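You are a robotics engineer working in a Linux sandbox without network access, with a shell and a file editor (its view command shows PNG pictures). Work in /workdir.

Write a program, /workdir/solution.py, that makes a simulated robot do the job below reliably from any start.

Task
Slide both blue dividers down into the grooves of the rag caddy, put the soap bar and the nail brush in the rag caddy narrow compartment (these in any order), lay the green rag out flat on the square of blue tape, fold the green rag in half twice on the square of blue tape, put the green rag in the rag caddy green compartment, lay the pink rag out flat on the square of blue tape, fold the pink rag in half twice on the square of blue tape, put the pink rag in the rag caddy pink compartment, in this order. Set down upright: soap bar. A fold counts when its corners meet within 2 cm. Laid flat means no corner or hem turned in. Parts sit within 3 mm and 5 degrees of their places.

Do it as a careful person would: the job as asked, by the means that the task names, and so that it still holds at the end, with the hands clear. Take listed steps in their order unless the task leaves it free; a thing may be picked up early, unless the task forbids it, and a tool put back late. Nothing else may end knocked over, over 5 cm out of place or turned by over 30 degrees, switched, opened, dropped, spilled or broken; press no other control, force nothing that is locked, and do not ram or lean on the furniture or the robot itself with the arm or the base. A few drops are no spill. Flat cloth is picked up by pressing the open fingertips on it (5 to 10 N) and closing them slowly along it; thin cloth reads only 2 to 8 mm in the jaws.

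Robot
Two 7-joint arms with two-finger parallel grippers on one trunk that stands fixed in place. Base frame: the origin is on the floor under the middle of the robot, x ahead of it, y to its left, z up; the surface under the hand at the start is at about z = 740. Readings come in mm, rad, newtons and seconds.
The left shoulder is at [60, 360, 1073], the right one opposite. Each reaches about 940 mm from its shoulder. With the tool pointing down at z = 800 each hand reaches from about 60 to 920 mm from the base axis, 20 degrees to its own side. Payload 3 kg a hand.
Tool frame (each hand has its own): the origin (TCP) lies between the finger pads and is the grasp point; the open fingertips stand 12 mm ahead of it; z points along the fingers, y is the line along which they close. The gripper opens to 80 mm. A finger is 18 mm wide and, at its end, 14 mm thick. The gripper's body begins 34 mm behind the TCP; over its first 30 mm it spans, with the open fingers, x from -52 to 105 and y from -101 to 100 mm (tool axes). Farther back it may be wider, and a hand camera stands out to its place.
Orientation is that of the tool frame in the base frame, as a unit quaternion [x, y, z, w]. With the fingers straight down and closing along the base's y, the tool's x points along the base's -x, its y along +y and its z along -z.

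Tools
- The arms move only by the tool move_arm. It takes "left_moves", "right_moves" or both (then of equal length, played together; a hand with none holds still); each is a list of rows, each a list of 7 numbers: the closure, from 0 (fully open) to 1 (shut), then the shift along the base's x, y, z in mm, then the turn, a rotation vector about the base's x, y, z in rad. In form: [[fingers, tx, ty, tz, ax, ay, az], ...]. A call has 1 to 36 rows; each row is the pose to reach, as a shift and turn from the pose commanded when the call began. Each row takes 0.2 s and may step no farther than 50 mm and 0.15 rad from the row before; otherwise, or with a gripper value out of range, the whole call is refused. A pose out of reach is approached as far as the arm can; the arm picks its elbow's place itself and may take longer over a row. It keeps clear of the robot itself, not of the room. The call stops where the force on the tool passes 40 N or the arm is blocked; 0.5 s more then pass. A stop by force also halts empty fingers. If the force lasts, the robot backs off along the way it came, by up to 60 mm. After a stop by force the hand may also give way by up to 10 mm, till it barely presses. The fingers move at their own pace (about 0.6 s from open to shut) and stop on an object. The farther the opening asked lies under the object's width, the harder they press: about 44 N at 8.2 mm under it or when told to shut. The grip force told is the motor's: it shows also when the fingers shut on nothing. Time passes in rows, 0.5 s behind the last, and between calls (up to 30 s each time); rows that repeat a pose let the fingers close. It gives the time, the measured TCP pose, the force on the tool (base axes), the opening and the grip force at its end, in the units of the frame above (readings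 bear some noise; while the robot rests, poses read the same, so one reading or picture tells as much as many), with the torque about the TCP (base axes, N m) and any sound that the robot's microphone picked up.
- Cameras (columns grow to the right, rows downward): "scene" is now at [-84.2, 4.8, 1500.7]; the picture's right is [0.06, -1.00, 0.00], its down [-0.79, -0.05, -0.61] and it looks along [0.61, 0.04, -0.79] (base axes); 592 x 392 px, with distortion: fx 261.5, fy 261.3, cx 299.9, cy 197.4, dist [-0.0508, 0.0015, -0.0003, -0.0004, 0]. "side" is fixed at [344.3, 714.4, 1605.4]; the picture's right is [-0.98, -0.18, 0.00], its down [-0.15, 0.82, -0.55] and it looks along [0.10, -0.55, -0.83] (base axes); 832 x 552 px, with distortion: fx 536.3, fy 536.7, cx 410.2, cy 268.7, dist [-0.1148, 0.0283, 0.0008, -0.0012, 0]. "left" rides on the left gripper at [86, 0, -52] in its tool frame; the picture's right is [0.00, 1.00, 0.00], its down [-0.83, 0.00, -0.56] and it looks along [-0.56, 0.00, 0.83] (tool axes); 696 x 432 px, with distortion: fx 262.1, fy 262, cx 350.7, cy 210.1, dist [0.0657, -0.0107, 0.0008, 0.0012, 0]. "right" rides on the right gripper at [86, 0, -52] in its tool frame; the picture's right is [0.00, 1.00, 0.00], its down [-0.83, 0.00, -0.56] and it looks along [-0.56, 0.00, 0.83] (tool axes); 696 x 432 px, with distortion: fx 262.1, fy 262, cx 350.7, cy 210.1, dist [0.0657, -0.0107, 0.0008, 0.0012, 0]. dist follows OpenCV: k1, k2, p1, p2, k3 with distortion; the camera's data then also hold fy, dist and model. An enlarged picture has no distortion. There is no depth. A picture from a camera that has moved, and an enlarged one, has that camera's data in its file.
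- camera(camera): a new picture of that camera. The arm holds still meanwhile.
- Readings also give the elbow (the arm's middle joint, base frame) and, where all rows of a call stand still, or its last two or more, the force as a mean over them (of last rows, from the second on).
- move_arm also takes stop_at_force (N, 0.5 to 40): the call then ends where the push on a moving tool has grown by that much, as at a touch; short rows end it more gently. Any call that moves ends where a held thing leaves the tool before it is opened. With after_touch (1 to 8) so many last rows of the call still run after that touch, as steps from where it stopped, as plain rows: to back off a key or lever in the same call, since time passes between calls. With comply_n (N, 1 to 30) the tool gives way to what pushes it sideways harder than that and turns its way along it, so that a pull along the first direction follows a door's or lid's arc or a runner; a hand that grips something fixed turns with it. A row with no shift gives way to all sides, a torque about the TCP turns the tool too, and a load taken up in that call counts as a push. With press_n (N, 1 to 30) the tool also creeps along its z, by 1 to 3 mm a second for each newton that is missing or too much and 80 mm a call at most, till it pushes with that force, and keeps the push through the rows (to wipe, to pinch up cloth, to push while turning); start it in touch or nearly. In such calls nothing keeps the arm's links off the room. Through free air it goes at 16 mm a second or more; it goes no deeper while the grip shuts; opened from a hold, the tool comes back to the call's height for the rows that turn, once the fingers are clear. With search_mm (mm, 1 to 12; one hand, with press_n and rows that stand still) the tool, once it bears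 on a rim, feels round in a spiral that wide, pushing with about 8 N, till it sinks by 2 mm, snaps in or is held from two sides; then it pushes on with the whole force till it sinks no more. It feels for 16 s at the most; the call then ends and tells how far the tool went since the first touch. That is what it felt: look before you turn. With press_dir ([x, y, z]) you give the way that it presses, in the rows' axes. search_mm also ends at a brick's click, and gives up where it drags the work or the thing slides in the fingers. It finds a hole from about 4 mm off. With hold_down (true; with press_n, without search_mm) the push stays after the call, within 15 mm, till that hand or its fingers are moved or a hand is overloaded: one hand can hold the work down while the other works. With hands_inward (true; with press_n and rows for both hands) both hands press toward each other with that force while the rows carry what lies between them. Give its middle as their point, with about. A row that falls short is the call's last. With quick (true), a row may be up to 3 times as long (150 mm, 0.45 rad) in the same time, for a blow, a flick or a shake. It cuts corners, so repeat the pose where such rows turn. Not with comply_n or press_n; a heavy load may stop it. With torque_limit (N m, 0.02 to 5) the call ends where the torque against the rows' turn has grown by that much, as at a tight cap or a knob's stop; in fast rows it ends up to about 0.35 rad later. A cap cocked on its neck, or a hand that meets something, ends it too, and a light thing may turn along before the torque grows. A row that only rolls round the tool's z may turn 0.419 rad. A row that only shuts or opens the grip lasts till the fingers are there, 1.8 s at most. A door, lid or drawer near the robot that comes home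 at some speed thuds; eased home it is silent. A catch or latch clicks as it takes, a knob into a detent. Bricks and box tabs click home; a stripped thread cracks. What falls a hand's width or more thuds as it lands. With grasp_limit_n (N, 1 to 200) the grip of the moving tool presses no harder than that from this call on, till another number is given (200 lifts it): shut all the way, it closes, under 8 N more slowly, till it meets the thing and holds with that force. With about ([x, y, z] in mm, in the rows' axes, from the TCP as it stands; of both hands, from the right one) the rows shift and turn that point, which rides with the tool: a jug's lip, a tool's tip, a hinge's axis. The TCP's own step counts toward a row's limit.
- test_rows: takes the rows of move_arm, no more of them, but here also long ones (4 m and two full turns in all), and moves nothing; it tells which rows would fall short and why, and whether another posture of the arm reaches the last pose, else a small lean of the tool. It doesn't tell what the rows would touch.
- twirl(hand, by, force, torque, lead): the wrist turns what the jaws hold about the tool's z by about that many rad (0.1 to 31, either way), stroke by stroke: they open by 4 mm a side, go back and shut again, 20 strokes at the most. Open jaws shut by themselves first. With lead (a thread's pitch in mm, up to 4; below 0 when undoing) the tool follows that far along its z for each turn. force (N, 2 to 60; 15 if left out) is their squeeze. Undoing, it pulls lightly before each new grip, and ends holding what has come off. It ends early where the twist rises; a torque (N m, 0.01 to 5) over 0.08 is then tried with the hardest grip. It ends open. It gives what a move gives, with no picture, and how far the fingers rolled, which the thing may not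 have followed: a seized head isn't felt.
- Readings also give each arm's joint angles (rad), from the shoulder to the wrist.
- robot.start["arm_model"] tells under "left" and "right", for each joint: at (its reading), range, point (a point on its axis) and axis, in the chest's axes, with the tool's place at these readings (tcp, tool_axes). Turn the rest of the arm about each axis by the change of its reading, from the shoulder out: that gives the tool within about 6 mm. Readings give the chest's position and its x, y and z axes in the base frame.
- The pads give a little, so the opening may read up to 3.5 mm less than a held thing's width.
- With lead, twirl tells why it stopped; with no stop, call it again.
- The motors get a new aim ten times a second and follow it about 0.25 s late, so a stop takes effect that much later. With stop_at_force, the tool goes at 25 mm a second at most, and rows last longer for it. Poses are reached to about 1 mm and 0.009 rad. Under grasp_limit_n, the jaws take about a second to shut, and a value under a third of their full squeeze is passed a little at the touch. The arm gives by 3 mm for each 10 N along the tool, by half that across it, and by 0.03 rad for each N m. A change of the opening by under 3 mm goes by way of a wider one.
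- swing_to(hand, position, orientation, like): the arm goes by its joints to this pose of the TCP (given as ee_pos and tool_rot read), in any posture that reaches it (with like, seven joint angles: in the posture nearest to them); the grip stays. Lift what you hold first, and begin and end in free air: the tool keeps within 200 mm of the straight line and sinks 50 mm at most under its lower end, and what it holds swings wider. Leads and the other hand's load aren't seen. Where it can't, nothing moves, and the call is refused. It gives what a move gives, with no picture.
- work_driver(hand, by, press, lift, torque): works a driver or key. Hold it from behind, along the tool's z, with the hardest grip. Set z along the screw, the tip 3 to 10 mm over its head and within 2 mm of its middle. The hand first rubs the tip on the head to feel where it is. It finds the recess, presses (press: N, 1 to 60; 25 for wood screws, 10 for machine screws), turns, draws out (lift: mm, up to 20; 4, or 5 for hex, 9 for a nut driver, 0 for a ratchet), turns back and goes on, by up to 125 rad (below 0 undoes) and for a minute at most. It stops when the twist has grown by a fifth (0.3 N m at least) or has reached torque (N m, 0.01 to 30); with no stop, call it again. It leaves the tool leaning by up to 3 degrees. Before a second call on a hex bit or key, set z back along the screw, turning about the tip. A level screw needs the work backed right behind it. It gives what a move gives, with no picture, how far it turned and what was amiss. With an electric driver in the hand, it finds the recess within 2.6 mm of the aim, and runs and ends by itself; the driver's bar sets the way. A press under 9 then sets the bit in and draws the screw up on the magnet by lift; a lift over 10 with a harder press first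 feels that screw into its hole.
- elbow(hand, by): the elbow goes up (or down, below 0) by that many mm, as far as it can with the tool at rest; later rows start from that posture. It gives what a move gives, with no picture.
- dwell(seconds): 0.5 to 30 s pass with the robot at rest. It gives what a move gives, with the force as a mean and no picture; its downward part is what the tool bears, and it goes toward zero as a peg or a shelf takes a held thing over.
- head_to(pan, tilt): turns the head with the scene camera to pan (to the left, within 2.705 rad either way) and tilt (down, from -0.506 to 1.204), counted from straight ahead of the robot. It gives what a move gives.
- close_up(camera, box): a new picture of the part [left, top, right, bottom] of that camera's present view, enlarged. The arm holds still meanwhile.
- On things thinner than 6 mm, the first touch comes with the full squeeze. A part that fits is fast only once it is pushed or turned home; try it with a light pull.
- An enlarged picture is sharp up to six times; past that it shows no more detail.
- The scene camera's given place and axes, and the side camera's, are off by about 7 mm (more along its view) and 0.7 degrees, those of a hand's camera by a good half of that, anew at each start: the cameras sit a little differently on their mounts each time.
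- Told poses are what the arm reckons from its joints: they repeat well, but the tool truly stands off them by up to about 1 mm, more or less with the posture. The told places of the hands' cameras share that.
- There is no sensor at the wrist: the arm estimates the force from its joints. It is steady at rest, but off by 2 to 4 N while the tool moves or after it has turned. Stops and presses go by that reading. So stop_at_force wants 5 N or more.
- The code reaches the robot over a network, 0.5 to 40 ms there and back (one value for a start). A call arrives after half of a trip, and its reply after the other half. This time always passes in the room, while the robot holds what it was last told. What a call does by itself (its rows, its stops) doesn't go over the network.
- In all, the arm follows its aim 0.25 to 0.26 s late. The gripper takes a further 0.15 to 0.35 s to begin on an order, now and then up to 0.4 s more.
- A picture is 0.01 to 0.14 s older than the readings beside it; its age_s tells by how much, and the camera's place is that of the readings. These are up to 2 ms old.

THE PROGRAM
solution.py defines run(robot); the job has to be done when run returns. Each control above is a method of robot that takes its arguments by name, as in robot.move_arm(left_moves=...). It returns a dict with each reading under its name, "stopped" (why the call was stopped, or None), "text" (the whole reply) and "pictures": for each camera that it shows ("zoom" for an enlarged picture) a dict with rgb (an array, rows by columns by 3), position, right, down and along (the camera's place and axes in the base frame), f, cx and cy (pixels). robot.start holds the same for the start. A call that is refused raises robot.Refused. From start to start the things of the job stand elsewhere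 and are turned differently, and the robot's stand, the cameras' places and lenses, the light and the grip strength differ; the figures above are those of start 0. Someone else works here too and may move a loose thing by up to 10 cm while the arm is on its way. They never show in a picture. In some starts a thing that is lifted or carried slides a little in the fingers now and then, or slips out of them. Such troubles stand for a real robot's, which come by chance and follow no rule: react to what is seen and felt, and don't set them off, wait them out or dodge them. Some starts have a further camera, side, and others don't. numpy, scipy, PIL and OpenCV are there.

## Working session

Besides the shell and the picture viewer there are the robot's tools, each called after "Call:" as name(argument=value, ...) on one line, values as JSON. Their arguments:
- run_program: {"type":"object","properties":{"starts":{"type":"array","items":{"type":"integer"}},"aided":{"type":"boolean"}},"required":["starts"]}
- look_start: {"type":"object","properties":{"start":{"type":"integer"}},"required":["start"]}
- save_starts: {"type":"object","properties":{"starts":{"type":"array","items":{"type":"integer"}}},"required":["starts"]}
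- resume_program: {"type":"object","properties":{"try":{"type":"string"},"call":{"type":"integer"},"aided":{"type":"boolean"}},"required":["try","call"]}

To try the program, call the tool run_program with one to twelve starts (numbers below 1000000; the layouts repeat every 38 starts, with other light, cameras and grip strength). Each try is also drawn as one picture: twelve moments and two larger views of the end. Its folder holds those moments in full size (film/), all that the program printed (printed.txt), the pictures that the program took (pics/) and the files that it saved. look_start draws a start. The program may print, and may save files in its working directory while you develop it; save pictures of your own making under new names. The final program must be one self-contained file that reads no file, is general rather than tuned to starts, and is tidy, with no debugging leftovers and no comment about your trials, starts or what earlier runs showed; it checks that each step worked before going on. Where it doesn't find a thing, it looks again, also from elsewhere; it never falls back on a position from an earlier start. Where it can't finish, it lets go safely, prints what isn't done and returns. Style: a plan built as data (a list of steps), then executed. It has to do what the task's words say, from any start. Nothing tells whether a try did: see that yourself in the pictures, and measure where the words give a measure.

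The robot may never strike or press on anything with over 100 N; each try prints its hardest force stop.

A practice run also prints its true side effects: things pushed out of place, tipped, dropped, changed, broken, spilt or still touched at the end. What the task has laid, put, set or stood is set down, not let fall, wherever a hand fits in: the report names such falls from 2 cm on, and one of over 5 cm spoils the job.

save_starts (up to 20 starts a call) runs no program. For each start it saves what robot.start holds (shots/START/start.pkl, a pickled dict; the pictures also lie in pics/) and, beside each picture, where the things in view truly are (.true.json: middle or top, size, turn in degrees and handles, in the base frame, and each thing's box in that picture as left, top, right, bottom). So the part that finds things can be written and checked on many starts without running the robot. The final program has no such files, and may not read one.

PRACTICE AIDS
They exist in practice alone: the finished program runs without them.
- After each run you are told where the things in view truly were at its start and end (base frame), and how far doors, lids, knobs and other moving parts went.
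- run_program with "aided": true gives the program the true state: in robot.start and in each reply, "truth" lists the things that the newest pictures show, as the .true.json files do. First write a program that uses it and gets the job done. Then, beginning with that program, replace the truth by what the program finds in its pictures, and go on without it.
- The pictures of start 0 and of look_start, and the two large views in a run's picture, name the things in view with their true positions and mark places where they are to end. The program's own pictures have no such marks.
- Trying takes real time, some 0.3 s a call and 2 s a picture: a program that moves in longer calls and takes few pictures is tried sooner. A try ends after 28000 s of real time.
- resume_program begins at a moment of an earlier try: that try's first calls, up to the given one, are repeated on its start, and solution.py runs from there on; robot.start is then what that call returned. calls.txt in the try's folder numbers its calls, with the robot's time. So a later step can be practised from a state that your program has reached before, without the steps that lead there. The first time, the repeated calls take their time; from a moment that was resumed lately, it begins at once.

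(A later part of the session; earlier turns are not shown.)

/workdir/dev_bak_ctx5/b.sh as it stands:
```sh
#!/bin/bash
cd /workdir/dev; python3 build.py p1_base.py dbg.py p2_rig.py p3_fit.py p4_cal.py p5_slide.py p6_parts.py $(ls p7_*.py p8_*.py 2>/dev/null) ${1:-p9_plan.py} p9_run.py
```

View /tmp/m.png

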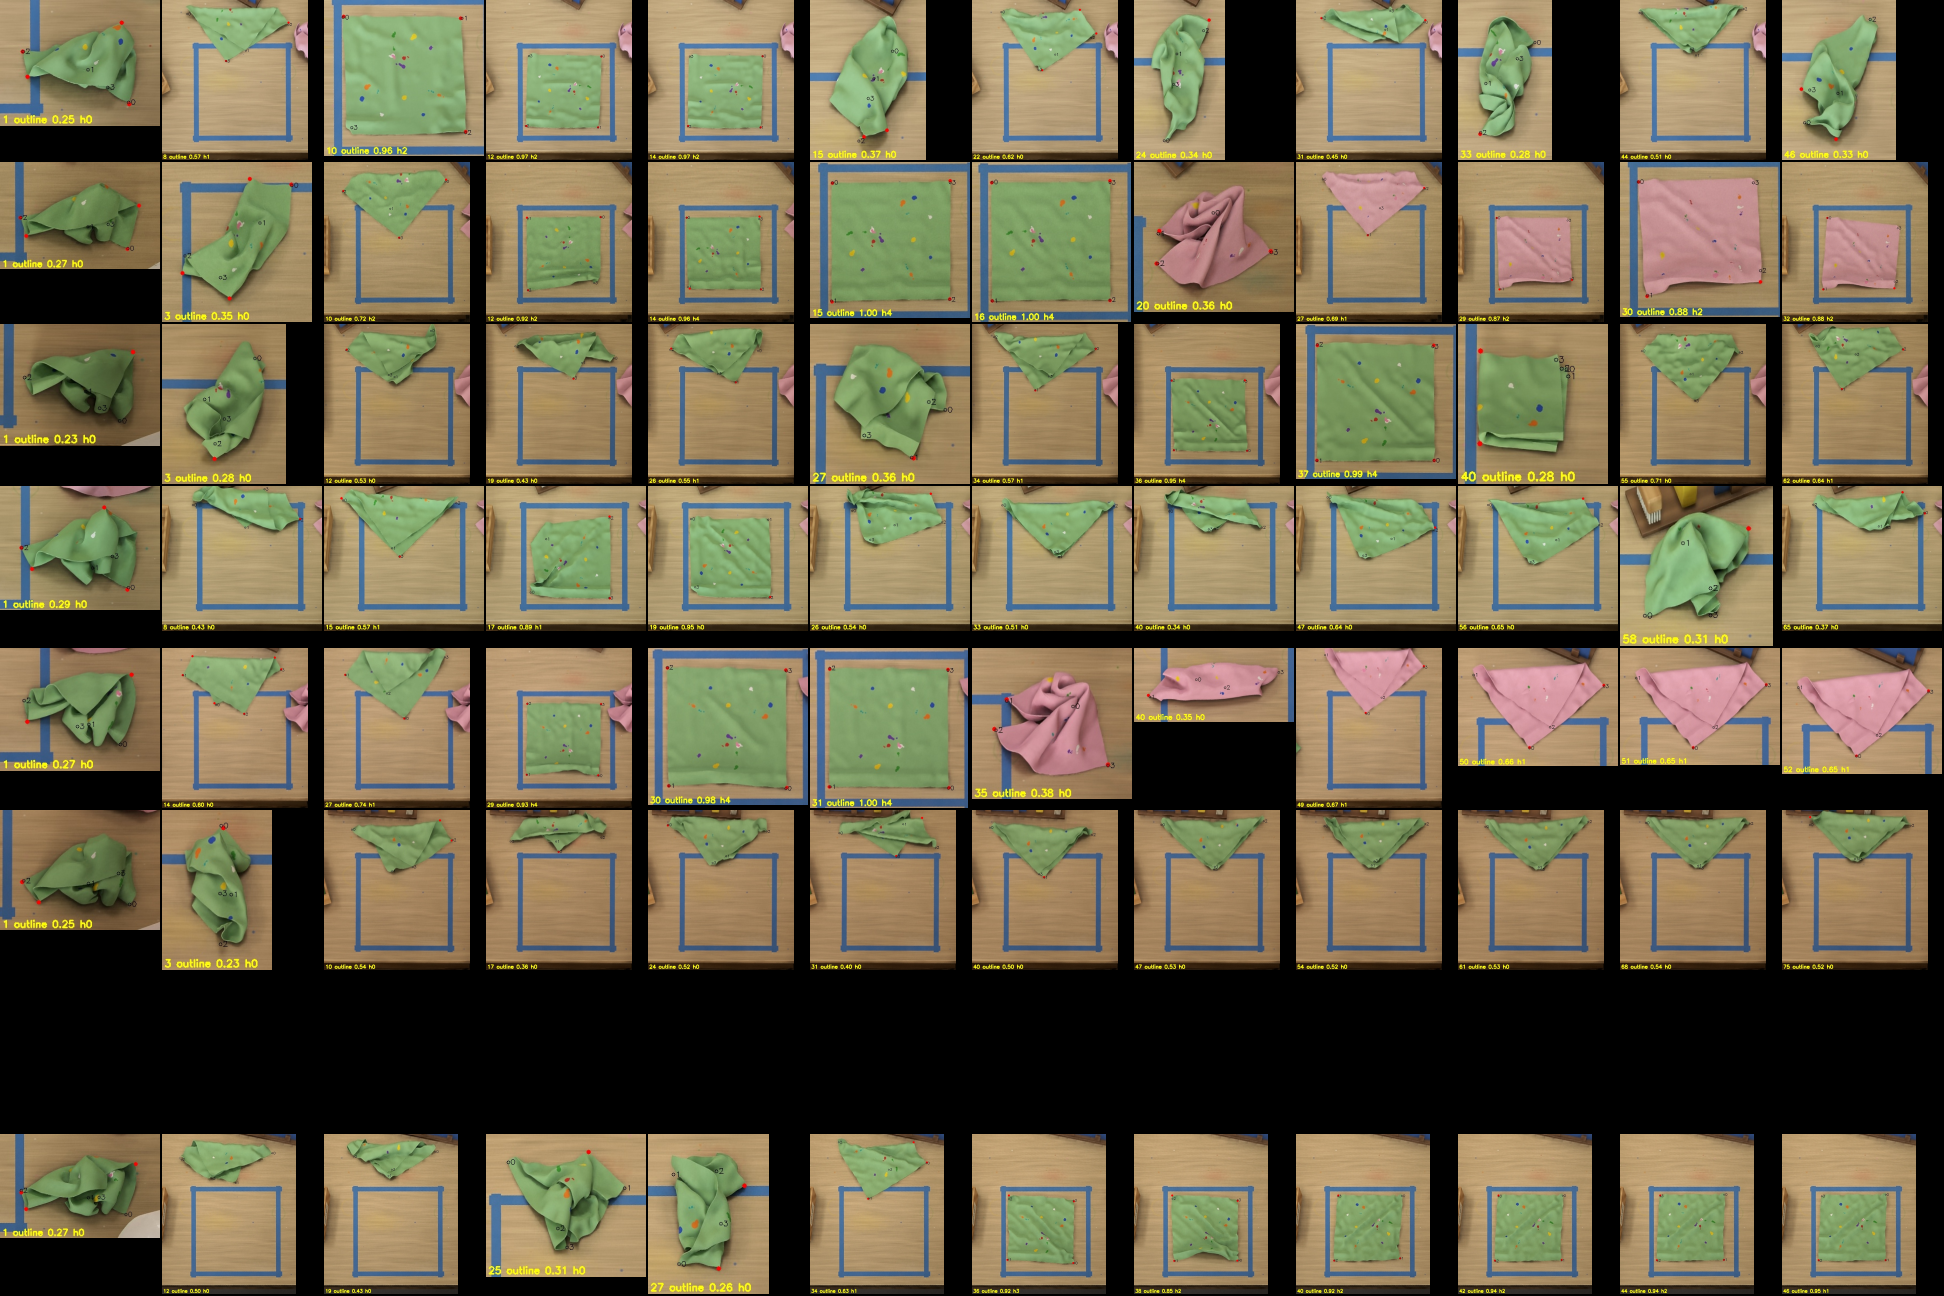

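```bash
cd /workdir/dev; wc -l *.py | tail -50; cat b.sh
```

```text
    44 ik.py
    26 ikpose.py
     8 lg.py
    12 lint.py
    24 mkres.py
    19 mont.py
    11 off.py
    35 offv.py
   267 p1_base.py
   284 p2_rig.py
   205 p3_fit.py
    30 p4_cal.py
   338 p5_slide.py
   310 p6_parts.py
   329 p6_recover.py
   165 p7_a_see.py
   200 p7_b_hang.py
   104 p7_c_flat.py
   120 p7_d_fold.py
    17 p9_plan.py
    14 p9_run.py
    25 pairs.py
    22 plan_cloth.py
    22 plan_rigid.py
    32 plan_view.py
    17 res_run.py
    31 scans.py
     6 sum.py
    23 t_air.py
    53 t_arm.py
    12 t_arm2.py
    12 t_b.py
    25 t_brush.py
    24 t_cal.py
     6 t_cal2.py
    18 t_dls.py
    28 t_found.py
    32 t_hull.py
    13 t_j2.py
    12 t_j3.py
    20 t_jaws.py
    17 t_m.py
    21 t_pack.py
    25 t_plan.py
    17 t_sv.py
    18 tr2.py
     3 var.py
    36 x1.py
    17 xlib.py
  3310 total
#!/bin/bash
cd /workdir/dev; python3 build.py p1_base.py dbg.py p2_rig.py p3_fit.py p4_cal.py p5_slide.py p6_parts.py p6_recover.py $(ls p7_*.py p8_*.py 2>/dev/null) ${1:-p9_plan.py} p9_run.py
```

```bash
cd /workdir/dev; cat p1_base.py p2_rig.py
```

```text
"""Fits out a rag caddy, then flattens, folds and stows two rags.

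Lengths are in mm and angles in rad. Places are in the base frame unless they are called own.
A pose is (x, y, yaw) on the table; a frame is a 4 x 4 matrix from own to base coordinates.
"""
import collections
import itertools
import math

import cv2
import numpy as np
from scipy import ndimage, optimize
from scipy.spatial.transform import Rotation

HANDS = ("left", "right")
OTHER = {"left": "right", "right": "left"}
SIGN = {"left": 1.0, "right": -1.0}
SHOULDER = {"left": np.array([60.0, 360.0]), "right": np.array([60.0, -360.0])}
TABLE = 740.0
TIP = 12.0
TOUCH = TABLE + TIP
DOWN = np.diag([-1.0, 1.0, -1.0])
QUARTER = math.pi / 2


class Trouble(Exception):
    """A step cannot be finished."""


class Dropped(Exception):
    """A hand has missed or lost what it was to hold."""


# ---------------------------------------------------------------- geometry


def vec(*values):
    return np.array(values, float)


def at(xy, z):
    return vec(xy[0], xy[1], z)


def norm(v):
    return float(np.linalg.norm(v))


def unit(v):
    return np.asarray(v, float) / max(norm(v), 1e-9)


def heading(angle):
    return vec(math.cos(angle), math.sin(angle))


def bearing(v):
    return math.atan2(v[1], v[0])


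def left_of(v):
    return vec(-v[1], v[0])


def wrap(angle, period=2 * math.pi):
    return (angle + period / 2) % period - period / 2


def turn(rotvec):
    return Rotation.from_rotvec(rotvec).as_matrix()


def rotvec_of(matrix):
    return Rotation.from_matrix(matrix).as_rotvec()


def to_world(pose, points):
    points = np.array(points, float)
    c, s = math.cos(pose[2]), math.sin(pose[2])
    points[..., :2] = points[..., :2] @ np.array([[c, s], [-s, c]]) + pose[:2]
    return points


def to_own(pose, points):
    points = np.array(points, float)
    c, s = math.cos(pose[2]), math.sin(pose[2])
    points[..., :2] = (points[..., :2] - pose[:2]) @ np.array([[c, -s], [s, c]])
    return points


def frame(origin, axes=np.eye(3)):
    matrix = np.eye(4)
    matrix[:3, :3], matrix[:3, 3] = axes, origin
    return matrix


def frame_of(pose, z=TABLE):
    return frame(at(pose, z), turn([0, 0, pose[2]]))


def pose_of(matrix):
    return vec(matrix[0, 3], matrix[1, 3], bearing(matrix[:, 0]))


def carried(matrix, points):
    return np.asarray(points, float) @ matrix[:3, :3].T + matrix[:3, 3]


def rectangle(half_x, half_y, centre=(0.0, 0.0)):
    return np.array([[-1, -1], [1, -1], [1, 1], [-1, 1]]) * vec(half_x, half_y) + centre


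def box_corners(half, centre=(0.0, 0.0, 0.0)):
    return lattice((-1, 1), (-1, 1), (-1, 1)) * half + centre


def lattice(*axes):
    """All points whose coordinates are taken from the axes."""
    return np.stack(np.meshgrid(*axes, indexing="ij"), -1).reshape(-1, len(axes)).astype(float)


def meets_box(eye, ways, half):
    """At which share of each way from the eye it enters a box that lies round the origin; infinite if it passes by."""
    first, second = (-half - eye) / (ways + 1e-9), (half - eye) / (ways + 1e-9)
    enters, leaves = np.minimum(first, second).max(axis=-1), np.maximum(first, second).min(axis=-1)
    return np.where((enters <= leaves) & (leaves > 0), enters, np.inf)


def in_box(own, half_x, half_y, centre=(0.0, 0.0)):
    return (np.abs(own[..., 0] - centre[0]) <= half_x) & (np.abs(own[..., 1] - centre[1]) <= half_y)


def clearance(a, b):
    """The gap between two convex polygons, taken across their sides; below zero where they overlap."""
    sides = np.r_[a - np.roll(a, 1, axis=0), b - np.roll(b, 1, axis=0)]
    normals = sides[:, ::-1] * (1, -1) / np.maximum(np.linalg.norm(sides, axis=1, keepdims=True), 1e-9)
    p, q = a @ normals.T, b @ normals.T
    return float(np.maximum(p.min(axis=0) - q.max(axis=0), q.min(axis=0) - p.max(axis=0)).max())


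# ---------------------------------------------------------------- pictures


class View:
    """A picture with its camera's geometry, corrected by fix (a turn and a shift in the camera's axes)."""

    def __init__(self, picture, camera, fix, wood=None):
        self.camera = camera
        self.rgb = np.asarray(picture["rgb"], np.float32)
        self.size = vec(self.rgb.shape[1], self.rgb.shape[0])
        self.told_place = np.array(picture["position"], float)
        u, _, vt = np.linalg.svd(np.array([picture["right"], picture["down"], picture["along"]], float))
        self.told_axes = u @ vt
        self.focal = vec(picture["f"], picture.get("fy") or picture["f"])
        self.centre = vec(picture["cx"], picture["cy"])
        self.dist = np.zeros(5) if picture.get("dist") is None else np.array(picture["dist"], float)
        self.wood = wood
        self.correct(fix)

    def correct(self, fix):
        self.axes = turn(fix[:3]) @ self.told_axes
        self.place = self.told_place + fix[3:] @ self.told_axes

    def project(self, points):
        local = (np.asarray(points, float) - self.place) @ self.axes.T
        depth = np.maximum(local[..., 2], 1.0)
        x, y = local[..., 0] / depth, local[..., 1] / depth
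        k1, k2, p1, p2, k3 = self.dist
        r2 = np.minimum(x * x + y * y, 3.5)
        gain = 1 + r2 * (k1 + r2 * (k2 + r2 * k3))
        u = x * gain + 2 * p1 * x * y + p2 * (r2 + 2 * x * x)
        v = y * gain + 2 * p2 * x * y + p1 * (r2 + 2 * y * y)
        return np.stack([u, v], -1) * self.focal + self.centre

    def rays(self, pixels):
        pixels = np.asarray(pixels, float)
        flat = ((pixels - self.centre) / self.focal).reshape(-1, 1, 2)
        criteria = (cv2.TERM_CRITERIA_COUNT, 20, 0)
        flat = cv2.undistortPointsIter(flat, np.eye(3), self.dist, None, None, criteria).reshape(-1, 2)
        return (np.c_[flat, np.ones(len(flat))] @ self.axes).reshape(*pixels.shape[:-1], 3)

    def on_level(self, pixels, z):
        rays = self.rays(pixels)
        return self.place + rays * ((z - self.place[2]) / rays[..., 2])[..., None]

    def inside(self, pixels, margin=1.0):
        return np.all((pixels >= margin) & (pixels <= self.size - 1 - margin), axis=-1)

    def sample(self, pixels):
        maps = np.asarray(pixels, np.float32)
        return cv2.remap(self.rgb, maps[..., 0], maps[..., 1], cv2.INTER_LINEAR, borderMode=cv2.BORDER_REPLICATE)

    def tint(self, rgb):
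        """Red and blue against green, with the table's wood at zero, and brightness; all on a log scale."""
        red, green, blue = np.moveaxis(np.log(rgb + 4.0), -1, 0)
        return np.stack([red - green - self.wood[0], blue - green - self.wood[1], green], -1)

    def mask(self, colour):
        return has_colour(self.tint(cv2.GaussianBlur(self.rgb, (0, 0), 0.7)), colour)


def has_colour(tint, name):
    red, blue = tint[..., 0], tint[..., 1]
    if name == "green":
        return (red < -0.2) & (blue < 0.02 - 0.35 * (red + 0.2)) & (blue > -0.6)
    if name == "pink":
        return (red > 0.02) & (blue > 0.19) & (blue < 0.62)
    if name == "blue":
        return (blue > 0.42) & (blue - red > 0.66)
    if name == "yellow":
        return (blue < -0.42) & (red < 0.16) & (red > -0.2)
    if name == "brown":
        return (red > 0.06) & (red < 0.45) & (blue < 0.1) & (blue > -0.45)
    if name == "tan":
        return has_colour(tint, "brown") & (blue < -0.03)
    if name == "pale":
        return (red < -0.04) & (red > -0.25) & (blue > 0.08) & (blue < 0.4)
    if name == "wood":
        return (red > -0.15) & (red < 0.4) & (blue < 0.17) & (blue > -0.45)
    raise ValueError(name)


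class TopView:
    """A picture redrawn as a map of the level z; rows run along x and columns along y."""

    def __init__(self, view, low, high, z, step):
        self.low, self.step = np.array(low, float), step
        xs, ys = np.arange(low[0], high[0], step), np.arange(low[1], high[1], step)
        self.grid = np.stack(np.meshgrid(xs, ys, indexing="ij"), -1)
        pixels = view.project(np.dstack([self.grid, np.full(self.grid.shape[:2], z)]))
        self.seen = view.inside(pixels)
        self.rgb = view.sample(pixels)
        self.tint = view.tint(cv2.GaussianBlur(self.rgb, (0, 0), 0.8))

    def mask(self, colour):
        if colour != "dark":
            return has_colour(self.tint, colour) & self.seen
        light = self.tint[..., 2]
        surround = ndimage.grey_closing(ndimage.uniform_filter(light, 3), size=int(130 / self.step))
        return (light < surround - 0.35) & self.seen & ~self.mask("green") & ~self.mask("pink")

    def world(self, cells):
        return self.low + np.asarray(cells, float) * self.step

    def cells(self, points):
        return (np.asarray(points, float)[..., :2] - self.low) / self.step

    def lookup(self, layer, points):
        cells = np.rint(self.cells(points)).astype(int)
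        valid = np.all((cells >= 0) & (cells < layer.shape[:2]), axis=-1)
        cells = np.clip(cells, 0, np.array(layer.shape[:2]) - 1)
        return layer[cells[..., 0], cells[..., 1]] * valid


def wood_tint(view):
    """The commonest tint on the table top, which takes out a camera's colour cast."""
    view.wood = np.zeros(2)
    top = TopView(view, (280, -450), (900, 600), TABLE, 4.0)
    tints = top.tint[top.seen][:, :2]
    tints = tints[(tints[:, 0] > 0.0) & (tints[:, 0] < 0.4) & (tints[:, 1] < -0.12) & (tints[:, 1] > -0.55)]
    if len(tints) < 200:
        return vec(0.17, -0.31)
    wood = np.median(tints, axis=0)
    for radius in (0.1, 0.07, 0.05, 0.04):
        near = np.linalg.norm(tints - wood, axis=1) < radius
        wood = np.median(tints[near], axis=0) if near.any() else wood
    return wood


# ---------------------------------------------------------------- the robot

NEAREST, FARTHEST, STRETCHED = 340.0, 770.0, 795.0
TRAVEL = TABLE + 150
AT_EASE = [-0.4, -0.1, 0.4, 2.0, 0.0, 1.3, -0.1]


def reach_of(hand, xy):
    return norm(np.asarray(xy)[:2] - SHOULDER[hand])


def reaches(hand, xy, near=NEAREST, far=FARTHEST):
    return near <= reach_of(hand, xy) <= far


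def within_reach(hand, xy):
    outward = np.asarray(xy)[:2] - SHOULDER[hand]
    return SHOULDER[hand] + unit(outward) * np.clip(norm(outward), NEAREST + 20, FARTHEST - 20)


def eased(hand, xy, radius=NEAREST):
    """The place, moved ahead as far as it takes to keep the radius from the shoulder."""
    aside = xy[1] - SHOULDER[hand][1]
    return vec(max(xy[0], SHOULDER[hand][0] + math.sqrt(max(radius ** 2 - aside ** 2, 0))), xy[1])


def middle_yaw(hand, xy):
    """The yaw at which the last joint is in the middle of its range."""
    return bearing(np.asarray(xy)[:2] - SHOULDER[hand]) - SIGN[hand] * math.pi / 4


def wrist_room(hand, xy, yaw):
    return 2.86 - abs(yaw - middle_yaw(hand, xy))


def easy_yaw(hand, xy, yaw, period=math.pi):
    """Of the yaws that are the same but for the period, the one that suits the wrist best."""
    best = middle_yaw(hand, xy) + SIGN[hand] * (0.38 if period < 4 else 0.0)
    return best + wrap(yaw - best, period)


def facing(hand):
    """The yaw at which a hand closes along x and its camera looks toward the other hand."""
    return -SIGN[hand] * QUARTER


def lean(hand, xy, yaw):
    """Pitch and roll that stretch the arm's reach to a far point, or ease the elbow at a near one."""
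    outward = np.asarray(xy)[:2] - SHOULDER[hand]
    amount = np.interp(norm(outward), (240, 330, 780, 835, 880), (-0.3, 0, 0, 0.22, 0.55))
    ahead = heading(yaw)
    return {"pitch": -amount * unit(outward) @ ahead, "roll": amount * unit(outward) @ left_of(ahead)}


def attitude(yaw, pitch, roll):
    """Fingers down and closing across the heading yaw; pitch leans the tips toward the hand's camera."""
    return turn([0, 0, yaw]) @ turn([roll, 0, 0]) @ turn([0, pitch, 0]) @ DOWN


def angles_of(axes):
    yaw, roll, pitch = Rotation.from_matrix(axes @ DOWN).as_euler("ZXY")
    return yaw, pitch, roll


class Aim:
    """A waypoint of one hand; what is left out stays as it is.

    pace is the longest step of a row, and rows the least count of them; a gentle move starts and ends softly."""

    def __init__(self, place=None, yaw=None, pitch=None, roll=None, gap=None, pace=48.0, rows=1, gentle=False):
        self.values = list([None] * 3 if place is None else place) + [yaw, pitch, roll, gap]
        self.pace, self.rows, self.gentle = pace, rows, gentle

    def after(self, before):
        return np.array([b if v is None else v for v, b in zip(self.values, before)], float)


def height(z, **options):
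    return Aim((None, None, z), **options)


def parking(hand):
    return vec(580, SIGN[hand] * 385, TABLE + 410)


class Arm:
    """An arm's joints. They follow the tool by the least motion, so the way of the elbow can be foreseen."""

    def __init__(self, start, hand):
        model, chest = start["arm_model"][hand], frame(start["chest position"], np.transpose(start["chest axes"]))
        self.hand, self.zero, self.limits = hand, np.array(model["at"]), np.transpose(model["range"])
        self.points = carried(chest, model["point"])
        self.axes = np.array([chest[:3, :3] @ unit(axis) for axis in model["axis"]])
        self.tool = chest @ frame(model["tcp"], np.transpose(model["tool_axes"]))

    def chain(self, joints):
        """A point on each joint's axis, the axes, and the tool's frame."""
        moved, points, axes = np.eye(4), [], []
        for point, axis, rotation in zip(self.points, self.axes, turn(self.axes * (joints - self.zero)[:, None])):
            points.append(carried(moved, point))
            axes.append(moved[:3, :3] @ axis)
            moved = moved @ frame(point - rotation @ point, rotation)
        return np.array(points), np.array(axes), moved @ self.tool

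    def follow(self, joints, tool):
        points, axes, now = self.chain(joints)
        slopes = np.r_[np.cross(axes, now[:3, 3] - points).T / 1000, axes.T]
        miss = np.r_[(tool[:3, 3] - now[:3, 3]) / 1000, rotvec_of(tool[:3, :3] @ now[:3, :3].T)]
        return joints + np.clip(slopes.T @ np.linalg.solve(slopes @ slopes.T + 1e-4 * np.eye(6), miss), -0.6, 0.6)

    def elbow(self, joints):
        """The elbow's place, and how far it stands outward of the upright plane through shoulder and wrist."""
        points = self.chain(joints)[0]
        outward = SIGN[self.hand] * left_of(unit(points[5, :2] - points[0, :2]))
        return points[3], (points[3, :2] - points[0, :2]) @ outward

    def manages(self, *states):
        """Whether it gets from its parking place through the states with room in all joints and a bent wrist."""
        joints, before = np.array(AT_EASE), np.r_[parking(self.hand), 0, 0, 0]
        for state in states:
            for step in np.linspace(before, state, 9)[[*range(1, 9), 8]]:
                joints = self.follow(joints, frame(step[:3], attitude(*step[3:])))
            if self.cramped(joints) or joints[5] < 0.3 or joints[3] < 0.5:
                return False
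            before = state
        return True

    def cramped(self, joints):
        return (joints < self.limits[0] + 0.1).any() or (joints > self.limits[1] - 0.1).any()

    def strays(self, joints, wall):
        place, swivel = self.elbow(joints)
        return place[1] < wall + 115 or abs(swivel) > (60 if self.cramped(joints) else 190)


class Rig:
    """The arms and cameras, in absolute poses: place, yaw, pitch, roll and the gap between the fingers."""

    def __init__(self, robot):
        self.robot = robot
        self.reading = robot.start
        self.arms = {hand: Arm(robot.start, hand) for hand in HANDS}
        self.wall = -540.0
        self.gap = {hand: self.width(hand) for hand in HANDS}
        self.fix = {camera: np.zeros(6) for camera in HANDS + ("scene",)}
        self.wood, self.wide = {}, {}
        for camera in self.fix:
            if camera not in robot.start["pictures"]: continue  #D
            self.wide[camera] = View(robot.start["pictures"][camera], camera, self.fix[camera])
            self.wood[camera] = self.wide[camera].wood = wood_tint(self.wide[camera])

    def place(self, hand):
        return np.array(self.reading[hand + "_ee_pos"], float)

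    def tool(self, hand):
        return frame(self.place(hand), Rotation.from_quat(self.reading[hand + "_tool_rot"]).as_matrix())

    def force(self, hand):
        return np.array(self.reading[hand + "_contact_force"], float)

    def width(self, hand):
        return float(self.reading[hand + "_width"])

    def joints(self, hand):
        return np.array(self.reading[hand + "_joint angles"], float)

    def state(self, hand):
        """Place, yaw, pitch, roll and gap; the last joint tells which way round the yaw has gone."""
        yaw, pitch, roll = angles_of(self.tool(hand)[:3, :3])
        rough = bearing(self.place(hand)[:2] - SHOULDER[hand]) + SIGN[hand] * self.joints(hand)[6]
        return np.r_[self.place(hand), rough + wrap(yaw - rough), pitch, roll, self.gap[hand]]

    def call(self, control, **arguments):
        reply = getattr(self.robot, control)(**arguments)
        if "left_ee_pos" in reply:
            self.reading = reply
        dbg_reply(self, control, reply)  #D
        return reply

    def clear_rows(self, hand, track):
        """How many rows of a track the arm can follow before its elbow strays. Raises the elbow first if that may help."""
        arm = self.arms[hand]
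        for raised in (False, True):
            joints = self.joints(hand)
            for count, state in enumerate(track):
                joints = arm.follow(joints, frame(state[:3], attitude(*state[3:6])))
                if arm.strays(joints, self.wall):
                    break
            else:
                return len(track)
            log('   strays', hand, count, 'of', len(track), arm.elbow(joints), joints.round(2).tolist(), 'now', arm.elbow(self.joints(hand))[1].round())  #D
            if raised or abs(arm.elbow(self.joints(hand))[1]) < 20:
                return max(count, 3)
            self.call("elbow", hand=hand, by=300)

    def move(self, paths, rest=0, **options):
        """Takes each hand in paths through its list of aims, in step. Returns why it stopped, or None."""
        tracks = {hand: [self.state(hand)] for hand in paths}
        for index in range(max(len(path) for path in paths.values())):
            aims = {hand: path[index] if index < len(path) else Aim() for hand, path in paths.items()}
            changes = {hand: aim.after(tracks[hand][-1]) - tracks[hand][-1] for hand, aim in aims.items()}
            gentle = any(aim.gentle for aim in aims.values())
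            steps = max(max(norm(c[:3]) / aims[h].pace, (norm(c[3:5]) + abs(c[5])) / 0.14) for h, c in changes.items())
            count = max(math.ceil(steps * (1.9 if gentle else 1)), *(aim.rows for aim in aims.values()))
            shares = np.arange(1, count + 1) / count
            if gentle:
                shares = shares ** 3 * (10 - 15 * shares + 6 * shares ** 2)
            for hand, track in tracks.items():
                track += list(track[-1] + shares[:, None] * changes[hand])
        for track in tracks.values():
            track += [track[-1]] * rest
        while any(len(track) > 1 for track in tracks.values()):
            count, rows = min(self.clear_rows(hand, track[1:37]) for hand, track in tracks.items()), {}
            for hand, track in tracks.items():
                origin, part = track[0], track[1:count + 1]
                del track[:len(part)]
                rows[hand + "_moves"] = [
                    [float(np.clip(1 - s[6] / 80, 0, 1)), *(s[:3] - origin[:3]).tolist(),
                     *rotvec_of(attitude(*s[3:6]) @ attitude(*origin[3:6]).T).tolist()] for s in part]
                self.gap[hand] = part[-1][6]
            stopped = self.call("move_arm", **rows, **options)["stopped"]
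            if stopped:
                return stopped
        return None

    def go(self, hand, *aims, **options):
        return self.move({hand: list(aims)}, **options)

    def aim_at(self, hand, tool, **options):
        """The aim that brings the tool to a frame, by the shorter way round."""
        yaw, pitch, roll = angles_of(tool[:3, :3])
        return Aim(tool[:3, 3], easy_yaw(hand, tool[:3, 3], yaw, 2 * math.pi), pitch, roll, **options)

    def travel(self, hand, xy, z, yaw, pitch=0.0, roll=0.0, gap=None, pace=48.0):
        """Rises clear of the things on the table, crosses over and comes down at the place."""
        start = self.place(hand)
        level = max(z, min(start[2], TRAVEL + 60), TRAVEL if norm(start[:2] - xy[:2]) > 30 else 0)
        aims = [height(level, pace=pace)] if start[2] < level - 20 and start[2] < TRAVEL else []
        middle = (start[:2] + xy[:2]) / 2
        if reach_of(hand, middle) < NEAREST and norm(start[:2] - xy[:2]) > 150:
            aims.append(Aim(at(within_reach(hand, middle), level), pace=pace))
        aims.append(Aim(at(xy, level), yaw, pitch, roll, gap, pace))
        if level > z:
            aims.append(height(z, pace=pace))
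        return self.go(hand, *aims, rest=1)

    def park(self, *hands):
        """Raises the hands out of the scene camera's way and brings strayed elbows back."""
        spots = {hand: parking(hand) for hand in hands or HANDS}
        away = [hand for hand, spot in spots.items() if norm(self.place(hand) - spot) > 15]
        if away:
            self.move({h: [Aim(at(eased(h, self.place(h)), max(self.place(h)[2], TRAVEL))),
                           Aim(at(eased(h, self.place(h)) + (0, SIGN[h] * 70), max(self.place(h)[2], TRAVEL + 60))),
                           Aim(spots[h], 0, 0, 0)] for h in away})
        for hand in away:
            if np.abs(self.joints(hand) - AT_EASE).max() > 0.45:
                try:
                    self.call("swing_to", hand=hand, position=spots[hand].tolist(), orientation=[0, 1, 0, 0], like=AT_EASE)
                except self.robot.Refused:
                    pass

    def look(self, camera):
        picture = self.call("camera", camera=camera)["pictures"][camera]
        self.wide[camera] = View(picture, camera, self.fix[camera], self.wood[camera])
        return self.wide[camera]

    def zoom(self, camera, points):
        """A close-up that takes in the points. A hand's camera must have had a look from its present pose."""
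        wide = self.wide[camera]
        wide.correct(self.fix[camera])
        pixels = wide.project(points).reshape(-1, 2)
        low, high = pixels.min(axis=0), pixels.max(axis=0)
        half = wide.size / 2 * np.clip(np.max((high - low + 4) / wide.size), 1 / 6, 1)
        middle = np.clip((low + high) / 2, half, wide.size - half)
        box = [int(v) for v in np.r_[np.floor(middle - half), np.floor(middle + half)]]
        picture = self.call("close_up", camera=camera, box=box)["pictures"]["zoom"]
        return View(picture, camera, self.fix[camera], self.wood[camera])

    def overview(self, low, high):
        """The scene camera's close-up of a part of the table."""
        low, high = np.asarray(low, float), np.asarray(high, float)
        return self.zoom("scene", box_corners(at((high - low) / 2, 15), at((low + high) / 2, TABLE + 15)))
```

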